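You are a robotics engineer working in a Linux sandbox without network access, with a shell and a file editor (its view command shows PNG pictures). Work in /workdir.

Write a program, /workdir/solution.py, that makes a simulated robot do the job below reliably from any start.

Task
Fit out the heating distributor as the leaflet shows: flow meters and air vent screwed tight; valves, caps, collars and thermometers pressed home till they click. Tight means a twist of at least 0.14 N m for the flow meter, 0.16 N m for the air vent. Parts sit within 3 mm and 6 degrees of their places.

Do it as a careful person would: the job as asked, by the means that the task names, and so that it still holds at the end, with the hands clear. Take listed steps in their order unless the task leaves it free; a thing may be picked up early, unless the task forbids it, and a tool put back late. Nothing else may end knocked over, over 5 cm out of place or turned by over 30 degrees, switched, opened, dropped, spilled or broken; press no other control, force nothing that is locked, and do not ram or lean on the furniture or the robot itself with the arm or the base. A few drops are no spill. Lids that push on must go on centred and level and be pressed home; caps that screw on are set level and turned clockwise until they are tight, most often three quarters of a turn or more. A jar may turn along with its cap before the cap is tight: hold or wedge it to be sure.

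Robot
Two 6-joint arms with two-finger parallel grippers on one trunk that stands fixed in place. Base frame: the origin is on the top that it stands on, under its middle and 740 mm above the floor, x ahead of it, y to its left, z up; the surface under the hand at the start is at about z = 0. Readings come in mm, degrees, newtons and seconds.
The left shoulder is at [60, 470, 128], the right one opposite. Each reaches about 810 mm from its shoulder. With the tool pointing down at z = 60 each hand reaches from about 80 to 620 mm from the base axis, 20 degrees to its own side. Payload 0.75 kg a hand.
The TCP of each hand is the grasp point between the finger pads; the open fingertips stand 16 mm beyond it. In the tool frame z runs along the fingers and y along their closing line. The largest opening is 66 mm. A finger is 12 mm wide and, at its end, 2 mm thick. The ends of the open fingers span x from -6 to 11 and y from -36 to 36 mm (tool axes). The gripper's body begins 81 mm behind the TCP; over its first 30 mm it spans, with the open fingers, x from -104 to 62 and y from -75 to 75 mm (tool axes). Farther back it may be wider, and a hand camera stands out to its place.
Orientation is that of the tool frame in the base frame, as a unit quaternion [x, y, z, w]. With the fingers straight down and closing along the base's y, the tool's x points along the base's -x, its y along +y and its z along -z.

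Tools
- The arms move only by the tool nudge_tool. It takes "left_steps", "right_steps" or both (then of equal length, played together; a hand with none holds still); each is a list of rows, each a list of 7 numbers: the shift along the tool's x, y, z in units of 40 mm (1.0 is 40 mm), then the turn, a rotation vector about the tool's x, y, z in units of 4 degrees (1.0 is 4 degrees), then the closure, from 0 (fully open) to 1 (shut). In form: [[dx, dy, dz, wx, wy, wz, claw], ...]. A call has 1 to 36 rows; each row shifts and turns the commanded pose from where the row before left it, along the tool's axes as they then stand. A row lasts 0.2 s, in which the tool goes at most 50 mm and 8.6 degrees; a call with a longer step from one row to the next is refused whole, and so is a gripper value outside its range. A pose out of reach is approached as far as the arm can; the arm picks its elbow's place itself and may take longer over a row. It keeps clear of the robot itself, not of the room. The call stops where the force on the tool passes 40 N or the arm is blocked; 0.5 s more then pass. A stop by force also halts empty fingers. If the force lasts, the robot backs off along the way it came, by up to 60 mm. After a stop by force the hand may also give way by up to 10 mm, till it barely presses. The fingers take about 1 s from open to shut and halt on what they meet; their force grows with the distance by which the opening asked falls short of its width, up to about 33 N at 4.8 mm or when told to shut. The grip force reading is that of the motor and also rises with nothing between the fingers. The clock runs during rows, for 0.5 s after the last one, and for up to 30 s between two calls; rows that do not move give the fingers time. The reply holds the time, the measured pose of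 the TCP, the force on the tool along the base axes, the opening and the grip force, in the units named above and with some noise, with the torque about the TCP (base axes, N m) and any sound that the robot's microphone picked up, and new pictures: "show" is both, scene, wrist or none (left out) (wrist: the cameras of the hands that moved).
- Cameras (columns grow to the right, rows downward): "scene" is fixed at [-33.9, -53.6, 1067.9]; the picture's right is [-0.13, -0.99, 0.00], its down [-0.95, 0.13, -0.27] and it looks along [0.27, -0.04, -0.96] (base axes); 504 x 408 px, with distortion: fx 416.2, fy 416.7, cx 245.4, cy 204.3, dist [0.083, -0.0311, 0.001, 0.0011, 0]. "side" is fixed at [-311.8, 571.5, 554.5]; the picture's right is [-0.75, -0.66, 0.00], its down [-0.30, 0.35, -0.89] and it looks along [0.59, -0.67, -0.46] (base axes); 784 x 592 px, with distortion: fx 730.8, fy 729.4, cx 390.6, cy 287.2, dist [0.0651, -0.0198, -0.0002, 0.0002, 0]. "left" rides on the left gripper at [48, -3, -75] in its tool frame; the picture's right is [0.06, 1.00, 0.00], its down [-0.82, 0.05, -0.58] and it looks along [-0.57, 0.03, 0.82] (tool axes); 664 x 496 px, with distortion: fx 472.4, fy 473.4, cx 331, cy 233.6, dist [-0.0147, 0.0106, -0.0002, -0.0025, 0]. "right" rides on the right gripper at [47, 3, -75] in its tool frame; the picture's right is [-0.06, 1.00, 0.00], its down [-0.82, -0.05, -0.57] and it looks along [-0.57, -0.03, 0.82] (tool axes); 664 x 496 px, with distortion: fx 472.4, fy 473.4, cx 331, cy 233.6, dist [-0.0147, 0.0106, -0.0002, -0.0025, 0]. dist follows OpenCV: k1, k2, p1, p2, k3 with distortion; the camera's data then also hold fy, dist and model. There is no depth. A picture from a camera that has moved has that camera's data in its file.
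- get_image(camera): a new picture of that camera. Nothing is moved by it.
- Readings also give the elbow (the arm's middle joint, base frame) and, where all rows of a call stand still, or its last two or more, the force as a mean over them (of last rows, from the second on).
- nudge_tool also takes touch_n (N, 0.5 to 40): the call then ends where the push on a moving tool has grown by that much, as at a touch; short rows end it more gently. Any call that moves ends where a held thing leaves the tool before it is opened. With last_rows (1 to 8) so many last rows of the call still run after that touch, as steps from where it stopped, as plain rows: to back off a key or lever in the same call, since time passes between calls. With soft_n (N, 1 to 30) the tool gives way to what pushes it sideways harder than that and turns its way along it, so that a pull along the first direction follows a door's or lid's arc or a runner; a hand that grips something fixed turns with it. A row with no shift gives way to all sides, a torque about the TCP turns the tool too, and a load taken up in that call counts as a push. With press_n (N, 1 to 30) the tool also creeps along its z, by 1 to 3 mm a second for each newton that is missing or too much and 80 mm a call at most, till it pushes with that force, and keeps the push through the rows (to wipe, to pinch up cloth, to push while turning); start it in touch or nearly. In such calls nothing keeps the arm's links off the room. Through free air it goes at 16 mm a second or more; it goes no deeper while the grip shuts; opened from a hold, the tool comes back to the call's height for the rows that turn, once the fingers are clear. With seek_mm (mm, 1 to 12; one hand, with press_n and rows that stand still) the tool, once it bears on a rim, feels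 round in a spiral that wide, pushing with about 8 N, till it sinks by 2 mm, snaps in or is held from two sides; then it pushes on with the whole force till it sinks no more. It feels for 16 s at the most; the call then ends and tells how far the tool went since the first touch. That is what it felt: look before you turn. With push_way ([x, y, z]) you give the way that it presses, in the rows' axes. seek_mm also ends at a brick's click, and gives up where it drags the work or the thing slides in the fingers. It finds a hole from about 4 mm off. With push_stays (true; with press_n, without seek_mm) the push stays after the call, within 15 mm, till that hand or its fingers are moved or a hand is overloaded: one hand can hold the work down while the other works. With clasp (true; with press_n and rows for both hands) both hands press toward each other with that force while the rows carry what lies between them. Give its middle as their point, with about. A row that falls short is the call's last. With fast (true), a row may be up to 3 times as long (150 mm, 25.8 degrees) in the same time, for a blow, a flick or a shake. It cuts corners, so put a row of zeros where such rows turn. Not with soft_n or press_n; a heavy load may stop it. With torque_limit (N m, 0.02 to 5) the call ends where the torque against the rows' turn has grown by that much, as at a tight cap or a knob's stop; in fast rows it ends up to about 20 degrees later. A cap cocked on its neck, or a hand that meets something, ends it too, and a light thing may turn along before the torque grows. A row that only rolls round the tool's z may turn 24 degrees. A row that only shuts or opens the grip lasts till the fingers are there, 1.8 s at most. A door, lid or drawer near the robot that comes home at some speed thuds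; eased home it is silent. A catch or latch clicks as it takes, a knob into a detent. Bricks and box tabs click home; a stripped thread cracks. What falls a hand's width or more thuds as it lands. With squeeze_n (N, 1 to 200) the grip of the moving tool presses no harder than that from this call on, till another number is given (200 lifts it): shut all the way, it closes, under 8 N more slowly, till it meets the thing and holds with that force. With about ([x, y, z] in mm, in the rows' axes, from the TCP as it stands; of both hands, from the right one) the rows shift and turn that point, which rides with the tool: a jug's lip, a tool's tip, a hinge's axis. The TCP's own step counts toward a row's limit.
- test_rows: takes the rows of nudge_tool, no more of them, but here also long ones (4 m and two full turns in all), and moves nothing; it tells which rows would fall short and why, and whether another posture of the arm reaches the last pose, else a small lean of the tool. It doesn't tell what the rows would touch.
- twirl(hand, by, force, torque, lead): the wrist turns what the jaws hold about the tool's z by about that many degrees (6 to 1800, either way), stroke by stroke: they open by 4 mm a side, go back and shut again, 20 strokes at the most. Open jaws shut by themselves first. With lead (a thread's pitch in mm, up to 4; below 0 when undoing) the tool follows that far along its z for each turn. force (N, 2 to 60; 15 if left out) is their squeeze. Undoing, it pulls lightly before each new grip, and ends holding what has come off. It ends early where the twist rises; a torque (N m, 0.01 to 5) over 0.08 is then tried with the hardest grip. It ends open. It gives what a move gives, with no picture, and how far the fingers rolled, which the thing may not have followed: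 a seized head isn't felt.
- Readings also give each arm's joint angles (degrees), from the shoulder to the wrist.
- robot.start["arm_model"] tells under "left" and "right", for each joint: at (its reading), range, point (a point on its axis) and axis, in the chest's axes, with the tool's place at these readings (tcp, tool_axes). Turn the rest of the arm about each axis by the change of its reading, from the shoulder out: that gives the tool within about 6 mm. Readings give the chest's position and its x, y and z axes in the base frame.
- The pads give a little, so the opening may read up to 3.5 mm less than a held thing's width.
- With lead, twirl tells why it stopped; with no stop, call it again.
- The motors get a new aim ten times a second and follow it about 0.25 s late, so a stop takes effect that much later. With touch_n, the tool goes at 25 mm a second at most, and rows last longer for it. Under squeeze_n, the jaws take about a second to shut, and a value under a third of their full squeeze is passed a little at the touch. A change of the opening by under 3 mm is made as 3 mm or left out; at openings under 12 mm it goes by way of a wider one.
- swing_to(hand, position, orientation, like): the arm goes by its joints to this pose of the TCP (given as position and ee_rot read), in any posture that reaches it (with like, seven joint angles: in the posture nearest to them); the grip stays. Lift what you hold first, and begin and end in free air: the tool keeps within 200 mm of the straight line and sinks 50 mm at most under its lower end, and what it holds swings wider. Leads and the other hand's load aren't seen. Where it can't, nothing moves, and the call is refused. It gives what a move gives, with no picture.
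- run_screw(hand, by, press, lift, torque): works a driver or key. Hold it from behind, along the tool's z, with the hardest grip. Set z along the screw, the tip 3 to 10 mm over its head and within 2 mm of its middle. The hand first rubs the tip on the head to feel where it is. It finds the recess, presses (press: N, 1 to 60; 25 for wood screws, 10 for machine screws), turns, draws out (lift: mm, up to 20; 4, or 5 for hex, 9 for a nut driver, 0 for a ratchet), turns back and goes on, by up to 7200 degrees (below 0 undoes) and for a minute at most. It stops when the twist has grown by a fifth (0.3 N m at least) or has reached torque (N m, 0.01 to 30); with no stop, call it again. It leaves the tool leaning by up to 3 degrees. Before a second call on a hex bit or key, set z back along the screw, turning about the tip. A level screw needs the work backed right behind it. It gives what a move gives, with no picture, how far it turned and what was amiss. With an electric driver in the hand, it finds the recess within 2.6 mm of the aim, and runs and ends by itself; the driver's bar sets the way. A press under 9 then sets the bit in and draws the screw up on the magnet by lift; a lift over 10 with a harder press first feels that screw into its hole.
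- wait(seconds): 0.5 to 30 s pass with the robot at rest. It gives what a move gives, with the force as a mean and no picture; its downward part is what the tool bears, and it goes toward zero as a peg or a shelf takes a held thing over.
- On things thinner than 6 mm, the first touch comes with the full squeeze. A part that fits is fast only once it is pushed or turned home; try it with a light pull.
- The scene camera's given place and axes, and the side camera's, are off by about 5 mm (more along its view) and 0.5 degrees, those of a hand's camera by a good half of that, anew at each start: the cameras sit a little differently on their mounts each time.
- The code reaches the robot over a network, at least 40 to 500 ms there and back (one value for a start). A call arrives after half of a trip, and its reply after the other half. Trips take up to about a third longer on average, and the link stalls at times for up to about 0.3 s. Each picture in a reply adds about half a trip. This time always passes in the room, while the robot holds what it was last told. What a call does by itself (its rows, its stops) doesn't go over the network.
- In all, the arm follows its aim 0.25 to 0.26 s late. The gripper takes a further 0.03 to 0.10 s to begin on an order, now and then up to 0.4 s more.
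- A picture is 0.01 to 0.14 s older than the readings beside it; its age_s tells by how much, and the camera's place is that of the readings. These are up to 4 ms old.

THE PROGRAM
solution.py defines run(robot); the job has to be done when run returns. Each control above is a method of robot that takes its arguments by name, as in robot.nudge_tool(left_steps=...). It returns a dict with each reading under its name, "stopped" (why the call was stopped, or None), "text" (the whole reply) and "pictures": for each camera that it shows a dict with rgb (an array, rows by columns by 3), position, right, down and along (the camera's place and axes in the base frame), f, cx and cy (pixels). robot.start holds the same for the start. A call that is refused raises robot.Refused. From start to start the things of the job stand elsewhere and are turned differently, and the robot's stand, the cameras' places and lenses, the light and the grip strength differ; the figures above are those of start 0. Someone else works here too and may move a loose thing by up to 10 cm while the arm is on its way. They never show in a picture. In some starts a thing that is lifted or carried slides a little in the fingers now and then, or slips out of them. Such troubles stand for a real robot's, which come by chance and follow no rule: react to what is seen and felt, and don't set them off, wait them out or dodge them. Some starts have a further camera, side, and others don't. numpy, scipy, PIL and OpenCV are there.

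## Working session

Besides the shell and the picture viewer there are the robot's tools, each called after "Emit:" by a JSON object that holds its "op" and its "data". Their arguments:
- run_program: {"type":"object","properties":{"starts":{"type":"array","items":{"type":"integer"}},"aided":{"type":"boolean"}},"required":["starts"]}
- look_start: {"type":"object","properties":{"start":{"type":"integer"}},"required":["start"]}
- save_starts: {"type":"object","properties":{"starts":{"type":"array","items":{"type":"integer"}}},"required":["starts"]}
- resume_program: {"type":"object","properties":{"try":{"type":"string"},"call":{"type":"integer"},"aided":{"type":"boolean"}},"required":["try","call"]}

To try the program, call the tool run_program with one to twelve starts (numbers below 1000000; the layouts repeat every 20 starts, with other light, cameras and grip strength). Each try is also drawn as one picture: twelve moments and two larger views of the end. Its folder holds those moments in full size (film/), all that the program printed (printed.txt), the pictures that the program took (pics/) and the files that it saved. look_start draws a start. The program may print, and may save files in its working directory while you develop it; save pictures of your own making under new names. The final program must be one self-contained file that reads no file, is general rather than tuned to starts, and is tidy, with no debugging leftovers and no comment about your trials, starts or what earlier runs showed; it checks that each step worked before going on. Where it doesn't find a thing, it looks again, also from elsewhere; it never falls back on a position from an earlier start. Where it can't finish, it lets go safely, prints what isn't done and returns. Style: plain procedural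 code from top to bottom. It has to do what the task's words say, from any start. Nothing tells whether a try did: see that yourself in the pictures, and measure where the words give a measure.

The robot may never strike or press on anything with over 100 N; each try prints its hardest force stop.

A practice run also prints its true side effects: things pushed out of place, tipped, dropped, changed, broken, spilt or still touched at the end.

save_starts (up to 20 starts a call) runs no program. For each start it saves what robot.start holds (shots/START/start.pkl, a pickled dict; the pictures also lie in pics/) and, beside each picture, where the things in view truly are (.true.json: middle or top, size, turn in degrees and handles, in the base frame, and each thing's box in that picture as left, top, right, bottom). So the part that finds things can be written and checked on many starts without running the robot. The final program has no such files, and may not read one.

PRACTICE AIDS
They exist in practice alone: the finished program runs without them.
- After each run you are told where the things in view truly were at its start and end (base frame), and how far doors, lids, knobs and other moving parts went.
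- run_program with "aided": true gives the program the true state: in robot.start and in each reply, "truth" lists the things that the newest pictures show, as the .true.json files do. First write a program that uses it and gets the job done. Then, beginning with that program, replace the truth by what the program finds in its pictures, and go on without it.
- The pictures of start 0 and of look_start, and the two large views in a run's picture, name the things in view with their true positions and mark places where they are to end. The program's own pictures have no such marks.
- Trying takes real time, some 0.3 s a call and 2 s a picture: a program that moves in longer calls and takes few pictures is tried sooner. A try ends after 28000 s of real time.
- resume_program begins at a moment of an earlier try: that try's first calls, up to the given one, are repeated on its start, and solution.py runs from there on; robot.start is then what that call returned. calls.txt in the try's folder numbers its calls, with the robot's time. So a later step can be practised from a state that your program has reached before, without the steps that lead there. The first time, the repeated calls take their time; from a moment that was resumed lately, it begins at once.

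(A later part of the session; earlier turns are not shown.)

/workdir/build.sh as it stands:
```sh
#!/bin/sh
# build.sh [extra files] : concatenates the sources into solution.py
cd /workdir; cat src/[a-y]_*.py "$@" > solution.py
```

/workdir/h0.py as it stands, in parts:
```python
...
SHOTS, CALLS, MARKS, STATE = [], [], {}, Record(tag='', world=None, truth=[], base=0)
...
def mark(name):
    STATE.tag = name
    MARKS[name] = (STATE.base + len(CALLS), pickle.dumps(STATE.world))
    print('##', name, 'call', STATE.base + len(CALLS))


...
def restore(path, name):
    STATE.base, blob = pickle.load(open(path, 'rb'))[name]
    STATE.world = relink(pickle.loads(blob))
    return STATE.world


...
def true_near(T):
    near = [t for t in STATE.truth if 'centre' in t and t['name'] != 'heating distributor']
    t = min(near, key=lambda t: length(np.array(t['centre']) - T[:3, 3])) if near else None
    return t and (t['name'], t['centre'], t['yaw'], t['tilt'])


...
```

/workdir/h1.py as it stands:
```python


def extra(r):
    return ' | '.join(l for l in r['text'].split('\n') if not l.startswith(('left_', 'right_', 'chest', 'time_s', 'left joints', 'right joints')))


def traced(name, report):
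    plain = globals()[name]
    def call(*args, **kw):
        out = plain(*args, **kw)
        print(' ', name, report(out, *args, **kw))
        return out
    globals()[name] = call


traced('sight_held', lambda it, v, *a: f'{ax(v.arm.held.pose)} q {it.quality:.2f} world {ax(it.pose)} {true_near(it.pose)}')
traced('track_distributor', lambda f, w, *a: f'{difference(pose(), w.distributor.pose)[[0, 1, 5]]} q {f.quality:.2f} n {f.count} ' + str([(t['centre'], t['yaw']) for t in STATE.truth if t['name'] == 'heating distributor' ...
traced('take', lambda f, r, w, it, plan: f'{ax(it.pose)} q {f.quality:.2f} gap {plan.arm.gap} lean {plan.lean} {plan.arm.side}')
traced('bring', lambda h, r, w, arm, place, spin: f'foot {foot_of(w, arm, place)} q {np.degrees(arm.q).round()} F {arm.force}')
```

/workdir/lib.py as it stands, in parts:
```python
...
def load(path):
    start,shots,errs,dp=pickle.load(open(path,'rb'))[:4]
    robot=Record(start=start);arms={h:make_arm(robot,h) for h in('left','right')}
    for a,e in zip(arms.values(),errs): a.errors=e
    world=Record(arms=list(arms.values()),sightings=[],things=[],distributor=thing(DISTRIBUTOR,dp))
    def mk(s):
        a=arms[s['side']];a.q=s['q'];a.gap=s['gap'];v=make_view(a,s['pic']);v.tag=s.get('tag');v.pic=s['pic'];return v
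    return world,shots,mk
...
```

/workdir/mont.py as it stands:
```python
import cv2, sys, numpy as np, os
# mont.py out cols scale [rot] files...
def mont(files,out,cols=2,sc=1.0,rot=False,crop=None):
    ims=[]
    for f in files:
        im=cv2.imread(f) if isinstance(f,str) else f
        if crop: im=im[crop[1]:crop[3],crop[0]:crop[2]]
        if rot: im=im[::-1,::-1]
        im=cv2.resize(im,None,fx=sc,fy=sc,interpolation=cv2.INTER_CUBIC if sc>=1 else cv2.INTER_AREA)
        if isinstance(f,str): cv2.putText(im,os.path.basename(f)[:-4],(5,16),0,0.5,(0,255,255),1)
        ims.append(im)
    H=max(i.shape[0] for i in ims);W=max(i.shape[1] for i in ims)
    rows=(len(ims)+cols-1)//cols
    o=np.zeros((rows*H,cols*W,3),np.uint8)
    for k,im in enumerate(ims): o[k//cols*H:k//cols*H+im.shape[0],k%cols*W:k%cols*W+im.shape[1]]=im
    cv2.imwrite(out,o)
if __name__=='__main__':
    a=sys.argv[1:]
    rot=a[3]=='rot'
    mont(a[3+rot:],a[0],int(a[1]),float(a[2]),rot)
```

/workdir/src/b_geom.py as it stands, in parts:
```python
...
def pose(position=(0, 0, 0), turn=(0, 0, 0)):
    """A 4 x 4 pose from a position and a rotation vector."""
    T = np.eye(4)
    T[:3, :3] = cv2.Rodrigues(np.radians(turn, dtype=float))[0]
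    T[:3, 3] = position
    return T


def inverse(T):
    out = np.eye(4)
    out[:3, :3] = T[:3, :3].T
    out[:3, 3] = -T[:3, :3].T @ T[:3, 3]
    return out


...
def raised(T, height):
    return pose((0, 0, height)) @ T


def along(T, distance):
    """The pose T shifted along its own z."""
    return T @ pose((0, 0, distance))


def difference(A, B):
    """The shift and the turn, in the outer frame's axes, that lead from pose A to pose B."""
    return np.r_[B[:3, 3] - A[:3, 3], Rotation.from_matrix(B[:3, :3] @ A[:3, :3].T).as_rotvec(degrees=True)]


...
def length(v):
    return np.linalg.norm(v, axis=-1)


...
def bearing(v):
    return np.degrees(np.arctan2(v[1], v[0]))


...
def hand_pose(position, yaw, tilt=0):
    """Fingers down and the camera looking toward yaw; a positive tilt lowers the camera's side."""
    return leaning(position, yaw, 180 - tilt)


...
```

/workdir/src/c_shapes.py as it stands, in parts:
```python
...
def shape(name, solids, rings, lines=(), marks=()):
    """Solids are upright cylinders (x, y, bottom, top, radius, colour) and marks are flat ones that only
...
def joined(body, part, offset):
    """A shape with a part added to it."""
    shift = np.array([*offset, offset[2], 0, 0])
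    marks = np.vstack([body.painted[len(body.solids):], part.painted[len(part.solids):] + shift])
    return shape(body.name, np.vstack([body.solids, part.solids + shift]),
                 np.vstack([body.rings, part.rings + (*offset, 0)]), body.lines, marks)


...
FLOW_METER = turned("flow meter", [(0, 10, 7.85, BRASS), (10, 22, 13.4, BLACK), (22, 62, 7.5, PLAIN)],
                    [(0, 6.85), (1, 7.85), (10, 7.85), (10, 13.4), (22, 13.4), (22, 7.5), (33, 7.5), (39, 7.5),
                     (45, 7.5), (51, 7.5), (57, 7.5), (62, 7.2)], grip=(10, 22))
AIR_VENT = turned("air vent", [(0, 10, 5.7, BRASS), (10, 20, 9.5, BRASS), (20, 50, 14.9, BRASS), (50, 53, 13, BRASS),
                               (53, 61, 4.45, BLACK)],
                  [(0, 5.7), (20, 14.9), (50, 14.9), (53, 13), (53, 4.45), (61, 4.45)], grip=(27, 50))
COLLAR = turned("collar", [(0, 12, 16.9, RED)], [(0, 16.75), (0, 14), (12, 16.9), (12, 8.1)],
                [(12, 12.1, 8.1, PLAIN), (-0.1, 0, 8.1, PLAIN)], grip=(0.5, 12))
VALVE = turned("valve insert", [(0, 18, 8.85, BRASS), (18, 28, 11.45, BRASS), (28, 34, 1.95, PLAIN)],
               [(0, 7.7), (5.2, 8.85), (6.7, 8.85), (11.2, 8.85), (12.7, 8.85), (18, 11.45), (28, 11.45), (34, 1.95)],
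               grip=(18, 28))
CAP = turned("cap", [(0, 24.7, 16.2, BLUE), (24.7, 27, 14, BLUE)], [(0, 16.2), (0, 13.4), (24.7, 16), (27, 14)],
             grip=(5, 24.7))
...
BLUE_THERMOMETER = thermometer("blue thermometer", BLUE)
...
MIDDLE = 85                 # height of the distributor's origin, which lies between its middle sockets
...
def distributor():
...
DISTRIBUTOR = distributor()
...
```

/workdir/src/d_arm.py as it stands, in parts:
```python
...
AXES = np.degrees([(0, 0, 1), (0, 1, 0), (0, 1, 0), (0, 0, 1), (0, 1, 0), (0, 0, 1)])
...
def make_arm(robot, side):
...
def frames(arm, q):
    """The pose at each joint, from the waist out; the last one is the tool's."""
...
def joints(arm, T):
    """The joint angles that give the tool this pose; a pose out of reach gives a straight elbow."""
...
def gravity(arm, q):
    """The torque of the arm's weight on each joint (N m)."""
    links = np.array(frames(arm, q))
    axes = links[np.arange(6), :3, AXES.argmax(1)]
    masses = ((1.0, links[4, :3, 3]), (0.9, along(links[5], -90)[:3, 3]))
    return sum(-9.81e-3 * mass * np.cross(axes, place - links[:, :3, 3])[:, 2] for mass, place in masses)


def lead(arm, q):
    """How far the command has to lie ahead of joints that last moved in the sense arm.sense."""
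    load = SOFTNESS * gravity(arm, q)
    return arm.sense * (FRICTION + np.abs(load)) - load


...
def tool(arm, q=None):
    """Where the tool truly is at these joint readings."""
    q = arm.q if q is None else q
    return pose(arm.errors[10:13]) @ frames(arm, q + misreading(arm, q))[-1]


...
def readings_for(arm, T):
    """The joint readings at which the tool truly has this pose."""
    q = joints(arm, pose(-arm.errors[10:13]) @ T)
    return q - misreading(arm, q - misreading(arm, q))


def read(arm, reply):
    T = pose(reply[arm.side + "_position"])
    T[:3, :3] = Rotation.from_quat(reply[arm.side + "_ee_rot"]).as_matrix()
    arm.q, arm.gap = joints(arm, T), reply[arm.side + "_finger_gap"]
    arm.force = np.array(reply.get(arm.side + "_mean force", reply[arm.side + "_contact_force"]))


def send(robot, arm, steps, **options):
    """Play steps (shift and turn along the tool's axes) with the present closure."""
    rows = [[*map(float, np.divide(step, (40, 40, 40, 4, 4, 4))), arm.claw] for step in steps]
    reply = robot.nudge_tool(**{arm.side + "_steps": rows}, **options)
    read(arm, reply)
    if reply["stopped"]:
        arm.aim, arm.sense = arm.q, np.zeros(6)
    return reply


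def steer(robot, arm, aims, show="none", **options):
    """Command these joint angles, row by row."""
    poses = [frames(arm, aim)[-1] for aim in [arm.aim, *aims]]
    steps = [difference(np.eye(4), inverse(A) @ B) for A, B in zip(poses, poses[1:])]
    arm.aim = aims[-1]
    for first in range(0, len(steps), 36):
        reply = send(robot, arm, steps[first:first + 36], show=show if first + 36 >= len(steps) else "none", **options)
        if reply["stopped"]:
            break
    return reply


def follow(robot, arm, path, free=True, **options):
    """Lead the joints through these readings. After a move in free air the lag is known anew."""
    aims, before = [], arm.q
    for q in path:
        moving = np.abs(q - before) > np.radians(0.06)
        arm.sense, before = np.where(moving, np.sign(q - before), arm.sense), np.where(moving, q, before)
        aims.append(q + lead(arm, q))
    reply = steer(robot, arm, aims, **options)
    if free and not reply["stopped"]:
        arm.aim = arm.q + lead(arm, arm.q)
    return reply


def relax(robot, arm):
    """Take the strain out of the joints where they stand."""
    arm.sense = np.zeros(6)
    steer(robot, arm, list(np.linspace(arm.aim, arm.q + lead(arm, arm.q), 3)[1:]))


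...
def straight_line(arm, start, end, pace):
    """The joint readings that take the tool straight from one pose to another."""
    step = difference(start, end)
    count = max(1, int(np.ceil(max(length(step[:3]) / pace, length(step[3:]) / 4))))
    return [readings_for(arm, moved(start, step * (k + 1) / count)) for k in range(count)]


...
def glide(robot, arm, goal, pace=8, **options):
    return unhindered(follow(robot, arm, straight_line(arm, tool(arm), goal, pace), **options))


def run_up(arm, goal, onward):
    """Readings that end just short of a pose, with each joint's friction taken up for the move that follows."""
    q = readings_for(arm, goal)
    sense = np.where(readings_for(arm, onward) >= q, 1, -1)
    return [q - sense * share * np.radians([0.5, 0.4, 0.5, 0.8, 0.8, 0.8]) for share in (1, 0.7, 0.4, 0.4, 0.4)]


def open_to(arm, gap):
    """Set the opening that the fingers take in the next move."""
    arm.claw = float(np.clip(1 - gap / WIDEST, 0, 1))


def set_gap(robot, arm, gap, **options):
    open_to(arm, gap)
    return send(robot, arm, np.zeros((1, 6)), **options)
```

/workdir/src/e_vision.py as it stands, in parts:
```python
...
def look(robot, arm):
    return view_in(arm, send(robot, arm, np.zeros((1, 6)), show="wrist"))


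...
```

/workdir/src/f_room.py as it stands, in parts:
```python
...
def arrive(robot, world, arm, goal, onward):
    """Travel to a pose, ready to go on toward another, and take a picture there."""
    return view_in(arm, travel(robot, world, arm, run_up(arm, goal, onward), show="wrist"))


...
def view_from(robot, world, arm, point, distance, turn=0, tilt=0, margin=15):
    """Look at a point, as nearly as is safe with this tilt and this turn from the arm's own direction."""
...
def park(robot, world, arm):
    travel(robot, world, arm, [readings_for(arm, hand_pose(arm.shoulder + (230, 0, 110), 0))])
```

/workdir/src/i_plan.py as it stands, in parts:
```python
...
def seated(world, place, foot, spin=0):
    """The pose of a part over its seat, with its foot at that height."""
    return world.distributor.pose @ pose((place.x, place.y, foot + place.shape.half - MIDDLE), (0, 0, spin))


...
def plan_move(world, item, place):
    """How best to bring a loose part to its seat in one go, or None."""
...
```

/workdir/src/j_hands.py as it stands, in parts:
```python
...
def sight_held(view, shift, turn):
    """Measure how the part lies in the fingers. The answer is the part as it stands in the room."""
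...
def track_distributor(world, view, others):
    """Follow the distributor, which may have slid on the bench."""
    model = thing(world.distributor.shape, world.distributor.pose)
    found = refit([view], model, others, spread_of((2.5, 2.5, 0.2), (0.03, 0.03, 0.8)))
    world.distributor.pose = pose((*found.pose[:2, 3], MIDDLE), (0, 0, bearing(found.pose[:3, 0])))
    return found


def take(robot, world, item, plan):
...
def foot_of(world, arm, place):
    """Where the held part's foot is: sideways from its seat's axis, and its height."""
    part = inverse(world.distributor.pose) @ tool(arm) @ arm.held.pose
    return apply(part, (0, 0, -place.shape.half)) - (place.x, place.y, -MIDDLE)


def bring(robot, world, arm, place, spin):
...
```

```bash
cd /workdir && cat > t10.py <<'EOF'
from lib import *
start=pickle.load(open('shots/0/start.pkl','rb'));arm=make_arm(Record(start=start),'right')
def torques(arm,F,M):
    links=np.array(frames(arm,arm.q));axes=links[np.arange(6),:3,AXES.argmax(1)]
    return (np.cross(axes,(links[5,:3,3]+0*links[5,:3,2]-links[:,:3,3]))@F)/1000+axes@M
def data(runs):
    cmd=frames(arm,joints(arm,pose(start['right_position'])@np.block([[Rotation.from_quat(start['right_ee_rot']).as_matrix(),np.zeros((3,1))],[np.zeros((1,3)),1]])))[-1]
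    out=[]
    for run,n in runs:
        for c in pickle.load(open(f'runs/{run}/calls.pkl','rb'))[:n]:
            rows=c['args'].get('right_steps')
            if not rows: continue
            for r in rows: cmd=cmd@pose(np.array(r[:3])*40,np.array(r[3:6])*4)
            read(arm,c['reply'])
            out.append((cmd,arm.q,torques(arm,np.array(c['reply']['right_contact_force']),np.array(c['reply']['right_moment'])),gravity(arm,arm.q)))
    return out
D=data([('009_start0',28),('010_start0',2),('011_start0',55)])
def res(p):
    off=pose(p[:3],p[3:6]);c0=D[0][0]
    s0=frames(arm,q00)[-1]
    fix=s0@off@inverse(s0)
    return np.array([np.degrees(joints(arm,fix@cmd)-q)+p[6:12]*t+np.r_[0,p[12:16],0]*g for cmd,q,t,g in D])
read(arm,start);q00=arm.q
r=least_squares(lambda p:res(p).ravel(),np.r_[np.zeros(6),[.1]*10],loss='soft_l1',f_scale=.1)
print(r.x[:6],r.x[6:12].round(3).tolist(),r.x[12:].round(3).tolist());R=res(r.x);print(R.std(0))
for k in list(range(0,30))+list(range(30,len(D),3)): print(k,R[k],D[k][2])
EOF
python3 t10.py
```

```text
[  1.33  -3.11  -7.81  -1.10  -0.36   0.04] [0.145, 0.265, 0.113, 0.445, 0.011, 3.265] [0.19, -0.024, -2.454, 6.356]
[  0.14   0.53   0.27   0.15   0.30   0.23]
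0 [ -0.50   0.78  -0.19  -0.01   0.19  -0.41] [ -0.15  -0.98  -1.04  -0.11  -0.10   0.02]
1 [ -0.52   0.75  -0.14  -0.05   0.13  -0.54] [ -0.31  -0.89  -0.52  -0.21   0.15  -0.02]
2 [ -0.24   0.80   0.11   0.12   0.17  -0.68] [  0.39  -0.71  -0.08   0.17   0.46  -0.01]
3 [ -0.18   0.67   0.09  -0.10   0.13  -0.53] [  0.13  -0.93  -0.18  -0.01   0.50  -0.02]
4 [ -0.30   0.36  -0.05  -0.05  -0.24  -0.07] [  0.12  -1.73  -2.71   0.03  -0.50   0.02]
5 [  0.05   0.57   0.08  -0.40  -0.27   0.62] [  0.39  -1.34  -2.14   0.19  -0.33   0.04]
6 [ -0.10   0.62  -0.07  -0.38   0.14   0.31] [  0.25  -1.71  -2.29   0.09  -0.27   0.02]
7 [ -0.19   0.44   0.19  -0.34  -0.23   0.08] [ -0.07  -1.67  -1.76  -0.09   0.02   0.01]
8 [ -0.12   0.55   0.22  -0.24  -0.51  -0.01] [  0.11  -1.69  -1.90  -0.07  -0.05  -0.04]
9 [ -0.29   0.16  -0.14  -0.10  -0.06   0.09] [ -0.35  -2.48  -3.55  -0.20  -0.54   0.07]
10 [ -0.21  -0.07  -0.38  -0.17   0.44  -0.04] [ -0.53   2.54   2.36  -0.13  -0.23   0.02]
11 [ -0.15  -0.10  -0.28  -0.13   0.13  -0.10] [ -0.18   1.94   1.68  -0.02  -0.17  -0.01]
12 [  0.02   1.73  -0.02   0.08   0.11  -0.13] [  0.02   1.60   5.60   0.14   3.67  -0.08]
13 [ -0.07   1.59   0.04  -0.02   0.06   0.10] [ -0.52   1.38   4.97  -0.09   3.29  -0.01]
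14 [  0.14   0.52   0.11  -0.29  -0.07   0.20] [ -0.15  -2.49  -2.25  -0.13  -0.29  -0.01]
15 [  0.10   0.62   0.18  -0.18  -0.11  -0.08] [ -0.21  -2.09  -0.95  -0.07   0.21  -0.03]
16 [  0.11   0.52   0.13  -0.32  -0.14   0.31] [ -0.29  -2.32  -2.46  -0.17  -0.56  -0.00]
17 [  0.25   0.51   0.26  -0.34  -0.36   0.03] [ -0.33  -2.61  -2.39  -0.19  -0.36  -0.05]
18 [  0.14   0.71   0.05  -0.17  -0.07   0.18] [ -0.18  -2.18  -2.48  -0.11  -0.61   0.03]
19 [  0.02   0.70   0.44   0.04  -0.34   0.35] [  0.30  -1.34  -0.25   0.06   0.64   0.05]
20 [  0.12   0.11   0.20   0.03  -0.38  -0.03] [ -0.93  -3.65  -2.44  -0.00   0.12  -0.01]
21 [  0.02   0.43   0.01  -0.06  -0.23   0.05] [  0.44  -3.72  -2.94  -0.03  -0.21  -0.00]
22 [ -0.05   0.01   0.33  -0.16  -0.80   0.21] [  0.14  -5.33  -3.51   0.14   0.15   0.05]
23 [  0.03  -0.55  -0.06  -0.12  -0.90   0.12] [  0.57  -8.21  -7.35  -0.15  -1.16   0.02]
24 [ -0.06  -0.30   0.03  -0.08  -0.95  -0.07] [  0.39  -8.19  -6.82   0.15  -0.80  -0.00]
25 [ -0.08  -0.22   0.24  -0.01  -1.03   0.06] [  0.11  -8.71  -5.35  -0.09   0.54   0.03]
26 [ -0.00  -0.36   0.23   0.07  -1.03  -0.05] [  0.64  -9.22  -5.51   0.08   0.60  -0.01]
27 [  0.10   0.09   0.01  -0.15  -0.19  -0.02] [  0.68  -4.32  -3.83  -0.01  -0.54  -0.09]
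28 [  0.01   0.73  -0.12   0.03   0.23   0.08] [  0.17  -1.95  -1.57   0.01  -0.12  -0.03]
29 [  0.06   0.15  -0.42  -0.13   0.45   0.03] [  0.33   4.06   2.88   0.24   0.00  -0.05]
30 [ -0.13  -0.23  -0.19   0.21   0.15  -0.18] [  0.53   3.22   2.12   0.30  -0.23   0.04]
33 [  0.01  -0.27  -0.00   0.16   0.05  -0.01] [ -0.10   1.80  -0.29  -0.05  -1.33   0.00]
36 [  0.05  -0.65  -0.19   0.08  -0.05   0.09] [ -0.01  -1.51  -4.69  -0.27  -2.79  -0.00]
39 [  0.00   0.02  -0.06   0.18  -0.01   0.14] [ -0.27  -0.67  -2.59  -0.28  -1.59  -0.06]
42 [ -0.08   0.19   0.06   0.03  -0.18  -0.07] [  0.15   1.25   1.14   0.10   0.47  -0.01]
45 [ -0.21   0.23   0.07   0.07   0.06  -0.19] [ -0.28   2.94   2.50   0.06   0.25   0.00]
48 [ -0.04  -0.09  -0.01  -0.11  -0.01  -0.22] [  0.08   3.07   1.71   0.22  -0.43   0.04]
51 [ -0.07  -0.31  -0.10  -0.09  -0.04  -0.00] [  0.25   3.12   2.21   0.29  -0.07   0.04]
54 [ -0.14   0.00  -0.03  -0.04   0.17  -0.23] [  0.22   3.57   2.82   0.35   0.24   0.03]
57 [ -0.07  -0.84  -0.05   0.10  -0.15  -0.27] [  0.09  -0.32  -3.27  -0.23  -2.27  -0.06]
60 [ -0.04   0.19   0.30  -0.17   0.07   0.03] [ -0.87   1.49   1.42  -0.41   0.16  -0.03]
63 [ -0.02   0.07   0.24   0.08   0.20   0.22] [ -0.46  -0.40  -1.25  -0.24  -0.97  -0.03]
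66 [  0.07   0.13  -0.11   0.29   0.31   0.20] [  0.26  -1.88  -3.44  -0.14  -1.56  -0.05]
69 [  0.13  -0.13  -0.01  -0.06   0.15   0.25] [ -0.20  -1.49  -3.54  -0.32  -1.87  -0.06]
72 [  0.03  -0.16   0.54   0.04  -0.18  -0.24] [ -0.36  -1.80  -2.98  -0.37  -1.45  -0.04]
75 [  0.21  -0.10   0.34  -0.00  -0.21   0.31] [  0.11  -1.72  -3.01  -0.18  -1.42  -0.06]
78 [ -0.09   0.88   0.19  -0.04   0.05   0.09] [ -0.26   2.38   4.05  -0.03   1.80   0.01]
81 [  0.06  -0.12  -0.08  -0.09   0.01   0.22] [ -0.28  -0.70  -2.61  -0.14  -1.52   0.00]
```

```bash
cd /workdir && cat > x5.py <<'EOF'


def experiment(robot):
    world = restore('/workdir/runs/010_start0/marks.pkl', 'released'); STATE.base = 62
    arm = world.arms[1]
    read(arm, robot.start)
    arm.sense = np.zeros(6); arm.aim = arm.q + lead(arm, arm.q); open_to(arm, 66)
    glide(robot, arm, raised(tool(arm), 60))
    place = world.steps[0][2]
    world.distributor.shape = joined(world.distributor.shape, FLOW_METER, (place.x, place.y, 74 + 31 - MIDDLE))
    track_distributor(world, view_from(robot, world, arm, seated(world, place, 60)[:3, 3], 170, -50, 0), [])
    world.steps[2][2].home = 90
    for place, kind, straddle, top in ((world.steps[2][2], COLLAR, 19, 12), (world.steps[3][2], VALVE, 10, 28), (world.steps[4][2], CAP, 10, 27), (world.steps[5][1], BLUE_THERMOMETER, 10, 33), (world.steps[1][0], AIR_VENT, 0, 0)):
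        mark(kind.name)
        plan, item = min(((plan_move(world, t, place), t) for t in world.things if t.shape.bare is kind and t.pose[2, 2] > .9), key=lambda o: o[0].cost if o[0] else 1e9)
        if plan.arm is not arm:
            park(robot, world, arm)
        arm = plan.arm
        take(robot, world, item, plan)
        hand = bring(robot, world, arm, place, plan.spin)
        mark(kind.name + ' in')
        def state(name, r):
            print('  ', name, r['time_s'], foot_of(world, arm, place), 'F', arm.force, arm.gap, true_near(tool(arm) @ arm.held.pose)[1:], extra(r))
        state('enter', follow(robot, arm, straight_line(arm, hand(place.mouth + 2), hand(place.mouth - 5), 1.5), free=False))
        now = foot_of(world, arm, place)[2]
        if kind is not AIR_VENT:
            state('sink', follow(robot, arm, straight_line(arm, hand(now), hand(place.home - 3), 3), free=False, touch_n=8))
        sight_held(look(robot, arm), 1, 1.5)
        foot = foot_of(world, arm, place)[2]
        relax(robot, arm)
        state('open', set_gap(robot, arm, kind.width + 10))
        arm.held = None
        mark(kind.name + ' released')
        if straddle:
            yaw = bearing(-tool(arm)[:3, 0])
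            def tips(z):
                return hand_pose((*seated(world, place, 0)[:2, 3], z), yaw) @ pose((-4.5, 0, -17))
            glide(robot, arm, tips(foot + top + 14))
            open_to(arm, straddle)
            follow(robot, arm, [arm.q] * 2 + run_up(arm, tips(foot + top + 9), tips(foot)))
            for force in (12, 20, 30, 38):
                z = along(tool(arm), 17)[2, 3]
                r = follow(robot, arm, straight_line(arm, tips(z), tips(place.home + top - 20), 2), free=False, touch_n=force)
                print('   press', force, r['time_s'], 'foot', (along(tool(arm), 17)[:3, 3] - along(tips(top), 17)[:3, 3]), arm.force, true_near(seated(world, place, foot))[1:], extra(r))
                if 'snap' in r['text'] and kind is not VALVE:
                    break
        glide(robot, arm, raised(tool(arm), 60))
        world.distributor.shape = joined(world.distributor.shape, kind, (place.x, place.y, place.home + kind.half - MIDDLE))
        open_to(arm, 66)
        view_from(robot, world, arm, seated(world, place, place.home)[:3, 3], 130, 0, 20)
        print('  true', true_near(seated(world, place, place.home)))
    mark('end')
EOF
./build.sh k0.py h0.py h1.py x5.py
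```

```text
(no output)
```

Emit:
{"op": "resume_program", "data": {"try": "010_start0", "call": 62, "aided": true}}

```text
start 0: the program ran to its end; ended at 186 s after 20 calls; force stops 0; side effects: mf collar2 is still touched; picture: runs/013_start0/film.png
truly, at the start (base frame, mm): heating distributor middle [290.0, -45.0, 47.0], turned -90.0 degrees; valve insert middle [338.0, 341.0, 21.0], turned -90.0 degrees; valve cap middle [268.0, 341.0, 18.0], turned -90.0 degrees; flow meter middle [329.0, -246.0, 19.0], turned -121.0 degrees; locking collar middle [247.0, -262.0, 10.0], turned 167.0 degrees; valve insert middle [324.0, 228.0, 16.0], turned 68.0 degrees; valve cap middle [296.0, 277.0, 18.0], turned 148.0 degrees; flow meter middle [311.0, -340.0, 16.0], turned -42.0 degrees; locking collar middle [260.0, -365.0, 10.0], turned -90.0 degrees; valve insert middle [240.0, 289.0, 16.0], turned 19.0 degrees; valve cap middle [240.0, 176.0, 18.0], turned 161.0 degrees; flow meter middle [330.0, -443.0, 37.0], turned -90.0 degrees; locking collar middle [260.0, -443.0, 10.0], turned -90.0 degrees; air vent middle [400.0, -443.0, 37.0], turned -90.0 degrees; red thermometer middle [400.0, -287.0, 23.0], turned -90.0 degrees; blue thermometer middle [407.0, 263.0, 23.0], turned -90.0 degrees
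truly, at the end (base frame, mm): heating distributor middle [291.0, -46.0, 47.0], turned -90.0 degrees; valve insert middle [338.0, 341.0, 21.0], turned -90.0 degrees; valve cap middle [268.0, 341.0, 18.0], turned -90.0 degrees; flow meter middle [329.0, -246.0, 19.0], turned -110.0 degrees; locking collar middle [247.0, -262.0, 10.0], turned 167.0 degrees; valve insert middle [324.0, 228.0, 16.0], turned 68.0 degrees; valve cap middle [296.0, 277.0, 18.0], turned 148.0 degrees; flow meter middle [311.0, -340.0, 16.0], turned -42.0 degrees; locking collar middle [260.0, -365.0, 10.0], turned -90.0 degrees; valve insert middle [240.0, 289.0, 16.0], turned 19.0 degrees; valve cap middle [240.0, 176.0, 18.0], turned 161.0 degrees; flow meter middle [332.0, -108.0, 105.0], turned -146.0 degrees; locking collar middle [332.0, -107.0, 96.0], turned -49.0 degrees; air vent middle [400.0, -443.0, 37.0], turned -90.0 degrees; red thermometer middle [400.0, -287.0, 23.0], turned -90.0 degrees; blue thermometer middle [407.0, 263.0, 23.0], turned -90.0 degrees
39.37] q [55.00 31.00 66.00 -4.00 81.00 3.00] F [1.20 2.80 6.00]
## collar in call 71
   enter 163.6 [-0.63 0.14 130.50] F [2.10 3.50 6.20] 32.9 ([331.0, -107.0, 137.0], -48.0, 1) 
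   sink 167.8 [-0.20 -0.53 91.62] F [-1.50 -2.50 -2.30] 32.7 ([332.0, -108.0, 98.0], -47.0, 2) stopped in row 15 (right hand): the force on the tool changed by as much as was asked; the commanded pose now lies on the row's line, as far along as the tool got
  sight_held [3.54 -0.08 12.14 -172.49 177.33] q 0.49 world [326.47 -106.41 99.64 42.75 2.59] ('locking collar', [331.0, -108.0, 100.0], -47.0, 2)
   open 171.8 [-0.36 -1.17 99.77] F [-2.32 -2.82 -4.93] 43.7 ([332.0, -108.0, 105.0], -146.0, 0) 
## collar released call 76
   press 12 178.9 foot [-1.46 -1.77 92.84] [-8.80 -11.80 -4.00] ([331.0, -108.0, 98.0], -49.0, 0) stopped in row 10 (right hand): the force on the tool changed by as much as was asked; the commanded pose now lies on the row's line, as far along as the tool got
   press 20 181.6 foot [0.21 0.43 92.00] [-6.00 -10.30 -4.10] ([332.0, -107.0, 98.0], -49.0, 0) stopped in row 9 (right hand): the force on the tool changed by as much as was asked; the commanded pose now lies on the row's line, as far along as the tool got
   press 30 185.2 foot [1.24 2.79 90.96] [0.90 2.30 24.30] ([332.0, -107.0, 96.0], -49.0, 1) heard: snap
Traceback (most recent call last):
  File "solution.py", line 1237, in run
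    experiment(robot)
    ~~~~~~~~~~^^^^^^^
  File "solution.py", line 1306, in experiment
    glide(robot, arm, raised(tool(arm), 60))
    ~~~~~^^^^^^^^^^^^^^^^^^^^^^^^^^^^^^^^^^^
  File "solution.py", line 390, in glide
    return unhindered(follow(robot, arm, straight_line(arm, tool(arm), goal, pace), **options))
                      ~~~~~~^^^^^^^^^^^^^^^^^^^^^^^^^^^^^^^^^^^^^^^^^^^^^^^^^^^^^^^^^^^^^^^^^^
  File "solution.py", line 354, in follow
    reply = steer(robot, arm, aims, **options)
  File "solution.py", line 341, in steer
    reply = send(robot, arm, steps[first:first + 36], show=show if first + 36 >= len(steps) else "none", **options)
  File "solution.py", line 328, in send
    reply = robot.nudge_tool(**{arm.side + "_steps": rows}, **options)
  File "solution.py", line 1173, in call
    reply = method(**args)
Refused: row 1 steps farther than a row can; nothing moved
```

```bash
cd /workdir; cut -c1-300 runs/013_start0/printed.txt | head -40
```

```text
  track_distributor [286.84 -49.85 0.10] q 0.55 n 385 [([291.0, -46.0, 47.0], -90.0)]
## collar call 64
  take [253.32 -441.86 10.41 -157.36 0.34] q 0.68 gap 32.9 lean 0 right
  sight_held [3.64 0.00 11.93 179.45 179.54] q 0.62 world [327.65 -106.30 167.91 110.66 0.89] ('locking collar', [333.0, -108.0, 168.0], -48.0, 1)
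  track_distributor [286.29 -50.04 0.53] q 0.54 n 255 [([291.0, -46.0, 47.0], -90.0)]
  bring foot [0.73 -0.17 139.37] q [55.00 31.00 66.00 -4.00 81.00 3.00] F [1.20 2.80 6.00]
## collar in call 71
   enter 163.6 [-0.63 0.14 130.50] F [2.10 3.50 6.20] 32.9 ([331.0, -107.0, 137.0], -48.0, 1) 
   sink 167.8 [-0.20 -0.53 91.62] F [-1.50 -2.50 -2.30] 32.7 ([332.0, -108.0, 98.0], -47.0, 2) stopped in row 15 (right hand): the force on the tool changed by as much as was asked; the commanded pose now lies on the row's line, as far along as the tool got
  sight_held [3.54 -0.08 12.14 -172.49 177.33] q 0.49 world [326.47 -106.41 99.64 42.75 2.59] ('locking collar', [331.0, -108.0, 100.0], -47.0, 2)
   open 171.8 [-0.36 -1.17 99.77] F [-2.32 -2.82 -4.93] 43.7 ([332.0, -108.0, 105.0], -146.0, 0) 
## collar released call 76
   press 12 178.9 foot [-1.46 -1.77 92.84] [-8.80 -11.80 -4.00] ([331.0, -108.0, 98.0], -49.0, 0) stopped in row 10 (right hand): the force on the tool changed by as much as was asked; the commanded pose now lies on the row's line, as far along as the tool got
   press 20 181.6 foot [0.21 0.43 92.00] [-6.00 -10.30 -4.10] ([332.0, -107.0, 98.0], -49.0, 0) stopped in row 9 (right hand): the force on the tool changed by as much as was asked; the commanded pose now lies on the row's line, as far along as the tool got
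   press 30 185.2 foot [1.24 2.79 90.96] [0.90 2.30 24.30] ([332.0, -107.0, 96.0], -49.0, 1) heard: snap
Traceback (most recent call last):
  File "solution.py", line 1237, in run
    experiment(robot)
    ~~~~~~~~~~^^^^^^^
  File "solution.py", line 1306, in experiment
    glide(robot, arm, raised(tool(arm), 60))
    ~~~~~^^^^^^^^^^^^^^^^^^^^^^^^^^^^^^^^^^^
  File "solution.py", line 390, in glide
    return unhindered(follow(robot, arm, straight_line(arm, tool(arm), goal, pace), **options))
                      ~~~~~~^^^^^^^^^^^^^^^^^^^^^^^^^^^^^^^^^^^^^^^^^^^^^^^^^^^^^^^^^^^^^^^^^^
  File "solution.py", line 354, in follow
    reply = steer(robot, arm, aims, **options)
  File "solution.py", line 341, in steer
    reply = send(robot, arm, steps[first:first + 36], show=show if first + 36 >= len(steps) else "none", **options)
  File "solution.py", line 328, in send
    reply = robot.nudge_tool(**{arm.side + "_steps": rows}, **options)
  File "solution.py", line 1173, in call
    reply = method(**args)
Refused: row 1 steps farther than a row can; nothing moved
```

```bash
cd /workdir && python3 - <<'EOF'
s=open('src/d_arm.py').read()
s=s.replace('''        arm.aim, arm.sense = arm.q, np.zeros(6)
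''','''        arm.sense = np.zeros(6)
        arm.aim = arm.q + lead(arm, arm.q)
''')
s=s.replace('''    """Command these joint angles, row by row."""
    poses = [frames(arm, aim)[-1] for aim in [arm.aim, *aims]]
    steps = [difference(np.eye(4), inverse(A) @ B) for A, B in zip(poses, poses[1:])]
''','''    """Command these joint angles one after the other, each in as few rows as it takes."""
    poses = [frames(arm, arm.aim)[-1]]
    for before, aim in zip([arm.aim, *aims], aims):
        step = difference(poses[-1], frames(arm, aim)[-1])
        rows = int(max(length(step[:3]) / 46, length(step[3:]) / 8)) + 1
        poses += [frames(arm, q)[-1] for q in np.linspace(before, aim, rows + 1)[1:]]
    steps = [difference(np.eye(4), inverse(A) @ B) for A, B in zip(poses, poses[1:])]
''')
s=s.replace("    if free and not reply[\"stopped\"]:","    if free and not reply[\"stopped\"]:")
open('src/d_arm.py','w').write(s)
s=open('x5.py').read()
s=s.replace("restore('/workdir/runs/010_start0/marks.pkl', 'released'); STATE.base = 62","restore('/workdir/runs/013_start0/marks.pkl', 'collar released'); STATE.base = 81")
s=s.replace("""    world.distributor.shape = joined(world.distributor.shape, FLOW_METER, (place.x, place.y, 74 + 31 - MIDDLE))
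    track_distributor(world, view_from(robot, world, arm, seated(world, place, 60)[:3, 3], 170, -50, 0), [])
""","""    world.distributor.shape = joined(world.distributor.shape, COLLAR, (place.x, place.y, 90 + 6 - MIDDLE))
    track_distributor(world, view_from(robot, world, arm, seated(world, place, 90)[:3, 3], 140, -50, 20), [])
""")
s=s.replace("(world.steps[2][2], COLLAR, 19, 12), ","")
s=s.replace("for force in (12, 20, 30, 38):","for force in (16, 28, 38):")
s=s.replace("open_to(arm, 66)\n    glide(robot, arm, raised(tool(arm), 60))\n    place","open_to(arm, 19)\n    glide(robot, arm, raised(tool(arm), 70)); open_to(arm, 66)\n    place")
open('x5.py','w').write(s)
EOF
./build.sh k0.py h0.py h1.py x5.py; tail -n 4 runs/013_start0/calls.txt
```

```text
78 176.1 s nudge_tool
79 178.9 s nudge_tool
80 181.6 s nudge_tool
81 185.2 s nudge_tool
```

Emit:
{"op": "resume_program", "data": {"try": "013_start0", "call": 81, "aided": true}}

```text
start 0: the program ran to its end; ended at 375 s after 72 calls; force stops 0; side effects: none; picture: runs/014_start0/film.png
truly, at the start (base frame, mm): heating distributor middle [290.0, -45.0, 47.0], turned -90.0 degrees; valve insert middle [338.0, 341.0, 21.0], turned -90.0 degrees; valve cap middle [268.0, 341.0, 18.0], turned -90.0 degrees; flow meter middle [329.0, -246.0, 19.0], turned -121.0 degrees; locking collar middle [247.0, -262.0, 10.0], turned 167.0 degrees; valve insert middle [324.0, 228.0, 16.0], turned 68.0 degrees; valve cap middle [296.0, 277.0, 18.0], turned 148.0 degrees; flow meter middle [311.0, -340.0, 16.0], turned -42.0 degrees; locking collar middle [260.0, -365.0, 10.0], turned -90.0 degrees; valve insert middle [240.0, 289.0, 16.0], turned 19.0 degrees; valve cap middle [240.0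, 176.0, 18.0], turned 161.0 degrees; flow meter middle [330.0, -443.0, 37.0], turned -90.0 degrees; locking collar middle [260.0, -443.0, 10.0], turned -90.0 degrees; air vent middle [400.0, -443.0, 37.0], turned -90.0 degrees; red thermometer middle [400.0, -287.0, 23.0], turned -90.0 degrees; blue thermometer middle [407.0, 263.0, 23.0], turned -90.0 degrees
truly, at the end (base frame, mm): heating distributor middle [292.0, -46.0, 47.0], turned -90.0 degrees; valve cap middle [251.0, 4.0, 99.0], turned -122.0 degrees; flow meter middle [329.0, -246.0, 19.0], turned -108.0 degrees; locking collar middle [247.0, -262.0, 10.0], turned 167.0 degrees; valve insert middle [326.0, 227.0, 16.0], turned 19.0 degrees; valve cap middle [296.0, 277.0, 18.0], turned 148.0 degrees; flow meter middle [310.0, -340.0, 16.0], turned -42.0 degrees; locking collar middle [260.0, -365.0, 10.0], turned -90.0 degrees; valve insert middle [242.0, 285.0, 16.0], turned -44.0 degrees; valve cap middle [240.0, 176.0, 18.0], turned 161.0 degrees; flow meter middle [332.0, -107.0, 105.0], turned -146.0 degrees; locking collar middle [332.0, -107.0, 96.0], turned -49.0 degrees; air vent middle [332.0, -163.0, 109.0], turned -161.0 degrees; red thermometer middle [400.0, -287.0, 23.0], turned -90.0 degrees; blue thermometer middle [251.0, 60.0, 91.0], turned -21.0 degrees; meter tray middle [330.0, -365.0, 13.0], turned -90.0 degrees
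1
  take [401.27 265.28 23.46 -109.45 0.85] q 0.78 gap 34.6 lean -5 left
  sight_held [2.32 0.24 22.92 -14.14 174.36] q 0.77 world [241.21 62.08 136.75 -151.10 0.92] ('blue thermometer', [246.0, 60.0, 136.0], -21.0, 2)
  track_distributor [286.50 -49.88 0.16] q 0.53 n 569 [([291.0, -46.0, 47.0], -90.0)]
  bring foot [0.43 -0.90 97.88] q [-66.00 36.00 62.00 -0.00 86.00 8.00] F [1.00 -2.60 5.30]
## blue thermometer in call 128
   enter 312.0 [-0.35 -0.03 88.62] F [1.30 -4.90 7.00] 34.6 ([251.0, 60.0, 104.0], -21.0, 0) 
   sink 314.3 [-0.28 0.05 79.40] F [-4.90 12.70 -9.40] 34.6 ([251.0, 60.0, 95.0], -21.0, 0) stopped in row 7 (left hand): the force on the tool changed by as much as was asked; the commanded pose now lies on the row's line, as far along as the tool got
  sight_held [2.26 0.27 22.92 -15.50 174.14] q 0.78 world [245.96 62.06 95.83 114.71 0.34] ('blue thermometer', [251.0, 60.0, 95.0], -21.0, 0)
   open 318.5 [-1.14 2.44 80.71] F [-5.70 11.85 -5.90] 45.6 ([251.0, 60.0, 95.0], -21.0, 0) 
## blue thermometer released call 133
   press 16 324.9 foot [-0.85 -0.71 87.04] [3.30 -8.40 4.30] ([251.0, 60.0, 95.0], -21.0, 0) stopped in row 2 (left hand): the force on the tool changed by as much as was asked; the commanded pose now lies on the row's line, as far along as the tool got
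   press 28 329.3 foot [-0.74 1.51 75.08] [-3.80 8.70 -2.20] ([251.0, 60.0, 91.0], -21.0, 1) heard: snap | stopped in row 16 (left hand): the force on the tool changed by as much as was asked; the commanded pose now lies on the row's line, as far along as the tool got
  true ('blue thermometer', [251.0, 60.0, 91.0], -21.0, 1)
## air vent call 139
  take [393.88 -441.91 36.88 150.23 0.00] q 0.56 gap 28.7 lean -10 right
  sight_held [3.36 -0.01 14.59 0.26 170.39] q 0.61 world [326.96 -162.22 141.19 80.48 0.29] ('air vent', [332.0, -164.0, 141.0], -160.0, 0)
  track_distributor [285.30 -49.86 1.04] q 0.52 n 128 [([291.0, -46.0, 47.0], -90.0)]
  bring foot [-0.83 0.67 87.57] q [51.00 31.00 72.00 -4.00 86.00 -2.00] F [1.00 3.10 5.30]
## air vent in call 147
   enter 365.3 [-0.55 -0.84 78.37] F [-0.80 2.20 8.20] 28.7 ([332.0, -163.0, 109.0], -161.0, 0) 
  sight_held [3.34 0.00 14.64 0.41 170.34] q 0.62 world [326.86 -161.92 108.81 20.31 0.08] ('air vent', [332.0, -163.0, 109.0], -161.0, 0)
   open 369.4 [-0.48 -0.79 78.39] F [2.73 4.47 -0.38] 39.7 ([332.0, -163.0, 109.0], -161.0, 0) 
## air vent released call 151
  true ('air vent', [332.0, -163.0, 109.0], -161.0, 0)
## end call 153
```

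```bash
cd /workdir; sed 's/stopped in row \([0-9]*\) .*as was asked.*got/TOUCH \1/' runs/014_start0/printed.txt | cut -c1-260 | head -70
```

```text
  track_distributor [286.59 -50.22 0.33] q 0.53 n 369 [([291.0, -46.0, 47.0], -90.0)]
## valve insert call 83
  take [330.79 343.02 20.92 -134.15 0.42] q 0.58 gap 22.2 lean 5 left
  sight_held [4.60 0.14 17.82 -163.89 174.82] q 0.52 world [245.28 7.08 131.05 -145.90 2.03] ('valve insert', [250.0, 5.0, 130.0], -130.0, 2)
  track_distributor [286.66 -49.74 0.18] q 0.62 n 479 [([291.0, -46.0, 47.0], -90.0)]
  bring foot [0.84 -0.30 95.15] q [-68.00 39.00 59.00 -1.00 76.00 7.00] F [0.30 -2.00 4.80]
## valve insert in call 91
   enter 218.3 [-0.15 0.22 85.63] F [0.80 -2.90 5.40] 22.0 ([251.0, 4.0, 101.0], -132.0, 0) 
   sink 220.6 [-0.31 0.79 74.58] F [-3.40 7.90 -4.60] 22.0 ([251.0, 5.0, 90.0], -132.0, 0) TOUCH 6
  sight_held [5.33 -0.22 16.83 179.18 173.56] q 0.39 world [245.43 7.82 94.25 -26.23 2.51] ('valve insert', [251.0, 5.0, 92.0], -132.0, 1)
   open 224.5 [-2.25 3.17 77.65] F [-4.21 9.95 -3.54] 33.1 ([251.0, 4.0, 90.0], -132.0, 0) 
## valve insert released call 96
   press 16 233.5 foot [1.45 0.28 73.98] [-4.20 11.40 -4.00] ([251.0, 4.0, 90.0], -132.0, 0) TOUCH 11
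   press 28 236.8 foot [0.82 1.84 74.33] [-5.60 12.40 -3.60] ([251.0, 4.0, 89.0], -132.0, 0) heard: snap | TOUCH 10
   press 38 240.4 foot [0.49 0.22 72.90] [0.70 0.20 35.20] ([251.0, 4.0, 89.0], -132.0, 0) 
  true ('valve insert', [251.0, 4.0, 89.0], -132.0, 0)
## cap call 103
  take [261.23 342.97 17.24 -8.42 0.29] q 0.50 gap 31.5 lean 5 left
  sight_held [4.14 0.03 8.03 -176.92 174.94] q 0.57 world [245.86 8.47 144.82 -131.10 0.98] ('valve cap', [251.0, 7.0, 144.0], -121.0, 1)
  track_distributor [286.69 -49.80 0.29] q 0.59 n 554 [([291.0, -46.0, 47.0], -90.0)]
  bring foot [0.48 -1.34 111.13] q [-68.00 39.00 58.00 -0.00 77.00 5.00] F [0.90 -3.80 4.90]
## cap in call 110
   enter 267.6 [-0.50 0.28 100.98] F [1.50 -2.80 5.60] 31.5 ([251.0, 5.0, 114.0], -123.0, 1) 
   sink 269.1 [-0.95 0.33 97.96] F [0.60 -3.60 1.60] 31.5 ([250.0, 4.0, 111.0], -123.0, 0) TOUCH 2
  sight_held [4.09 0.05 7.98 -175.67 175.19] q 0.57 world [245.45 6.36 111.42 112.60 0.19] ('valve cap', [250.0, 4.0, 111.0], -123.0, 0)
   open 273.1 [-0.77 0.28 96.79] F [3.86 -10.22 2.75] 42.6 ([252.0, 4.0, 100.0], -122.0, 0) 
## cap released call 115
   press 16 281.6 foot [0.35 -1.30 86.97] [-2.20 3.40 -1.60] ([251.0, 4.0, 100.0], -122.0, 0) TOUCH 15
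   press 28 285.2 foot [-0.70 0.67 86.70] [-5.40 14.50 -6.10] ([251.0, 4.0, 99.0], -122.0, 0) heard: snap | TOUCH 10
  true ('valve cap', [251.0, 4.0, 99.0], -122.0, 0)
## blue thermometer call 121
  take [401.27 265.28 23.46 -109.45 0.85] q 0.78 gap 34.6 lean -5 left
  sight_held [2.32 0.24 22.92 -14.14 174.36] q 0.77 world [241.21 62.08 136.75 -151.10 0.92] ('blue thermometer', [246.0, 60.0, 136.0], -21.0, 2)
  track_distributor [286.50 -49.88 0.16] q 0.53 n 569 [([291.0, -46.0, 47.0], -90.0)]
  bring foot [0.43 -0.90 97.88] q [-66.00 36.00 62.00 -0.00 86.00 8.00] F [1.00 -2.60 5.30]
## blue thermometer in call 128
   enter 312.0 [-0.35 -0.03 88.62] F [1.30 -4.90 7.00] 34.6 ([251.0, 60.0, 104.0], -21.0, 0) 
   sink 314.3 [-0.28 0.05 79.40] F [-4.90 12.70 -9.40] 34.6 ([251.0, 60.0, 95.0], -21.0, 0) TOUCH 7
  sight_held [2.26 0.27 22.92 -15.50 174.14] q 0.78 world [245.96 62.06 95.83 114.71 0.34] ('blue thermometer', [251.0, 60.0, 95.0], -21.0, 0)
   open 318.5 [-1.14 2.44 80.71] F [-5.70 11.85 -5.90] 45.6 ([251.0, 60.0, 95.0], -21.0, 0) 
## blue thermometer released call 133
   press 16 324.9 foot [-0.85 -0.71 87.04] [3.30 -8.40 4.30] ([251.0, 60.0, 95.0], -21.0, 0) TOUCH 2
   press 28 329.3 foot [-0.74 1.51 75.08] [-3.80 8.70 -2.20] ([251.0, 60.0, 91.0], -21.0, 1) heard: snap | TOUCH 16
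  true ('blue thermometer', [251.0, 60.0, 91.0], -21.0, 1)
## air vent call 139
  take [393.88 -441.91 36.88 150.23 0.00] q 0.56 gap 28.7 lean -10 right
  sight_held [3.36 -0.01 14.59 0.26 170.39] q 0.61 world [326.96 -162.22 141.19 80.48 0.29] ('air vent', [332.0, -164.0, 141.0], -160.0, 0)
  track_distributor [285.30 -49.86 1.04] q 0.52 n 128 [([291.0, -46.0, 47.0], -90.0)]
  bring foot [-0.83 0.67 87.57] q [51.00 31.00 72.00 -4.00 86.00 -2.00] F [1.00 3.10 5.30]
## air vent in call 147
   enter 365.3 [-0.55 -0.84 78.37] F [-0.80 2.20 8.20] 28.7 ([332.0, -163.0, 109.0], -161.0, 0) 
  sight_held [3.34 0.00 14.64 0.41 170.34] q 0.62 world [326.86 -161.92 108.81 20.31 0.08] ('air vent', [332.0, -163.0, 109.0], -161.0, 0)
   open 369.4 [-0.48 -0.79 78.39] F [2.73 4.47 -0.38] 39.7 ([332.0, -163.0, 109.0], -161.0, 0) 
## air vent released call 151
  true ('air vent', [332.0, -163.0, 109.0], -161.0, 0)
## end call 153
```

```bash
cd /workdir && cat > x6.py <<'EOF'


def experiment(robot):
    world = restore('/workdir/runs/014_start0/marks.pkl', 'end')
    arm, place = world.arms[1], world.steps[1][0]
    world.distributor.shape = shape('d', world.distributor.shape.solids, world.distributor.shape.rings)
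    for p, kind, foot in ((world.steps[0][2], FLOW_METER, 74), (world.steps[2][2], COLLAR, 90), (world.steps[4][2], CAP, 85.5), (world.steps[5][1], BLUE_THERMOMETER, 74.5), (place, AIR_VENT, 78.5)):
        world.distributor.shape = joined(DISTRIBUTOR if kind is FLOW_METER else world.distributor.shape, kind, (p.x, p.y, foot + kind.half - MIDDLE))
    def hand(foot, roll):
        q = readings_for(arm, hand_pose((*seated(world, place, 0)[:2, 3], foot + 29 + 17), 0))
        return tool(arm, np.r_[q[:5], np.radians(roll)])
    def state(name, r):
        print(name, 't', r['time_s'], 'roll', round(np.degrees(arm.q[5])), 'off', tool(arm)[:3, 3] - hand(78.5, 0)[:3, 3], 'F', arm.force.round(), 'Mz', r['right_moment'][2], 'gap', arm.gap,
              true_near(seated(world, place, 78))[1:], extra(r)[:70])
    open_to(arm, 66)
    track_distributor(world, arrive(robot, world, arm, hand(78.5 + 55, -135), hand(78.5, -135)), [])
    open_to(arm, 38)
    glide(robot, arm, hand(78.5 + 20, -135))
    state('down', glide(robot, arm, hand(78.5, -135), 5))
    relax(robot, arm)
    for stroke in range(7):
        state('shut', set_gap(robot, arm, 0))
        r = send(robot, arm, [(0, 0, 0.1, 0, 0, 22.5)] * 12 + [(0,) * 6], torque_limit=0.15)
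        state(' turn', r)
        if r['stopped']:
            break
        open_to(arm, 38)
        state('back', send(robot, arm, [(0,) * 6] + [(0, 0, 0, 0, 0, -22.5)] * 12))
    mark('tight')
    open_to(arm, 38)
    back = -min(90, np.degrees(arm.q[5]) + 135)
    state('back', send(robot, arm, [(0,) * 6] + [(0, 0, 0, 0, 0, back / 4)] * 4))
    state('shut', set_gap(robot, arm, 0))
    for k in range(7):
        state(' more', send(robot, arm, [(0, 0, 0, 0, 0, 1.5 if k < 4 else 10)] * 2 + [(0,) * 6] * 2))
    state('open', set_gap(robot, arm, 38, show='wrist'))
EOF
./build.sh k0.py h0.py h1.py x6.py
```

```text
(no output)
```

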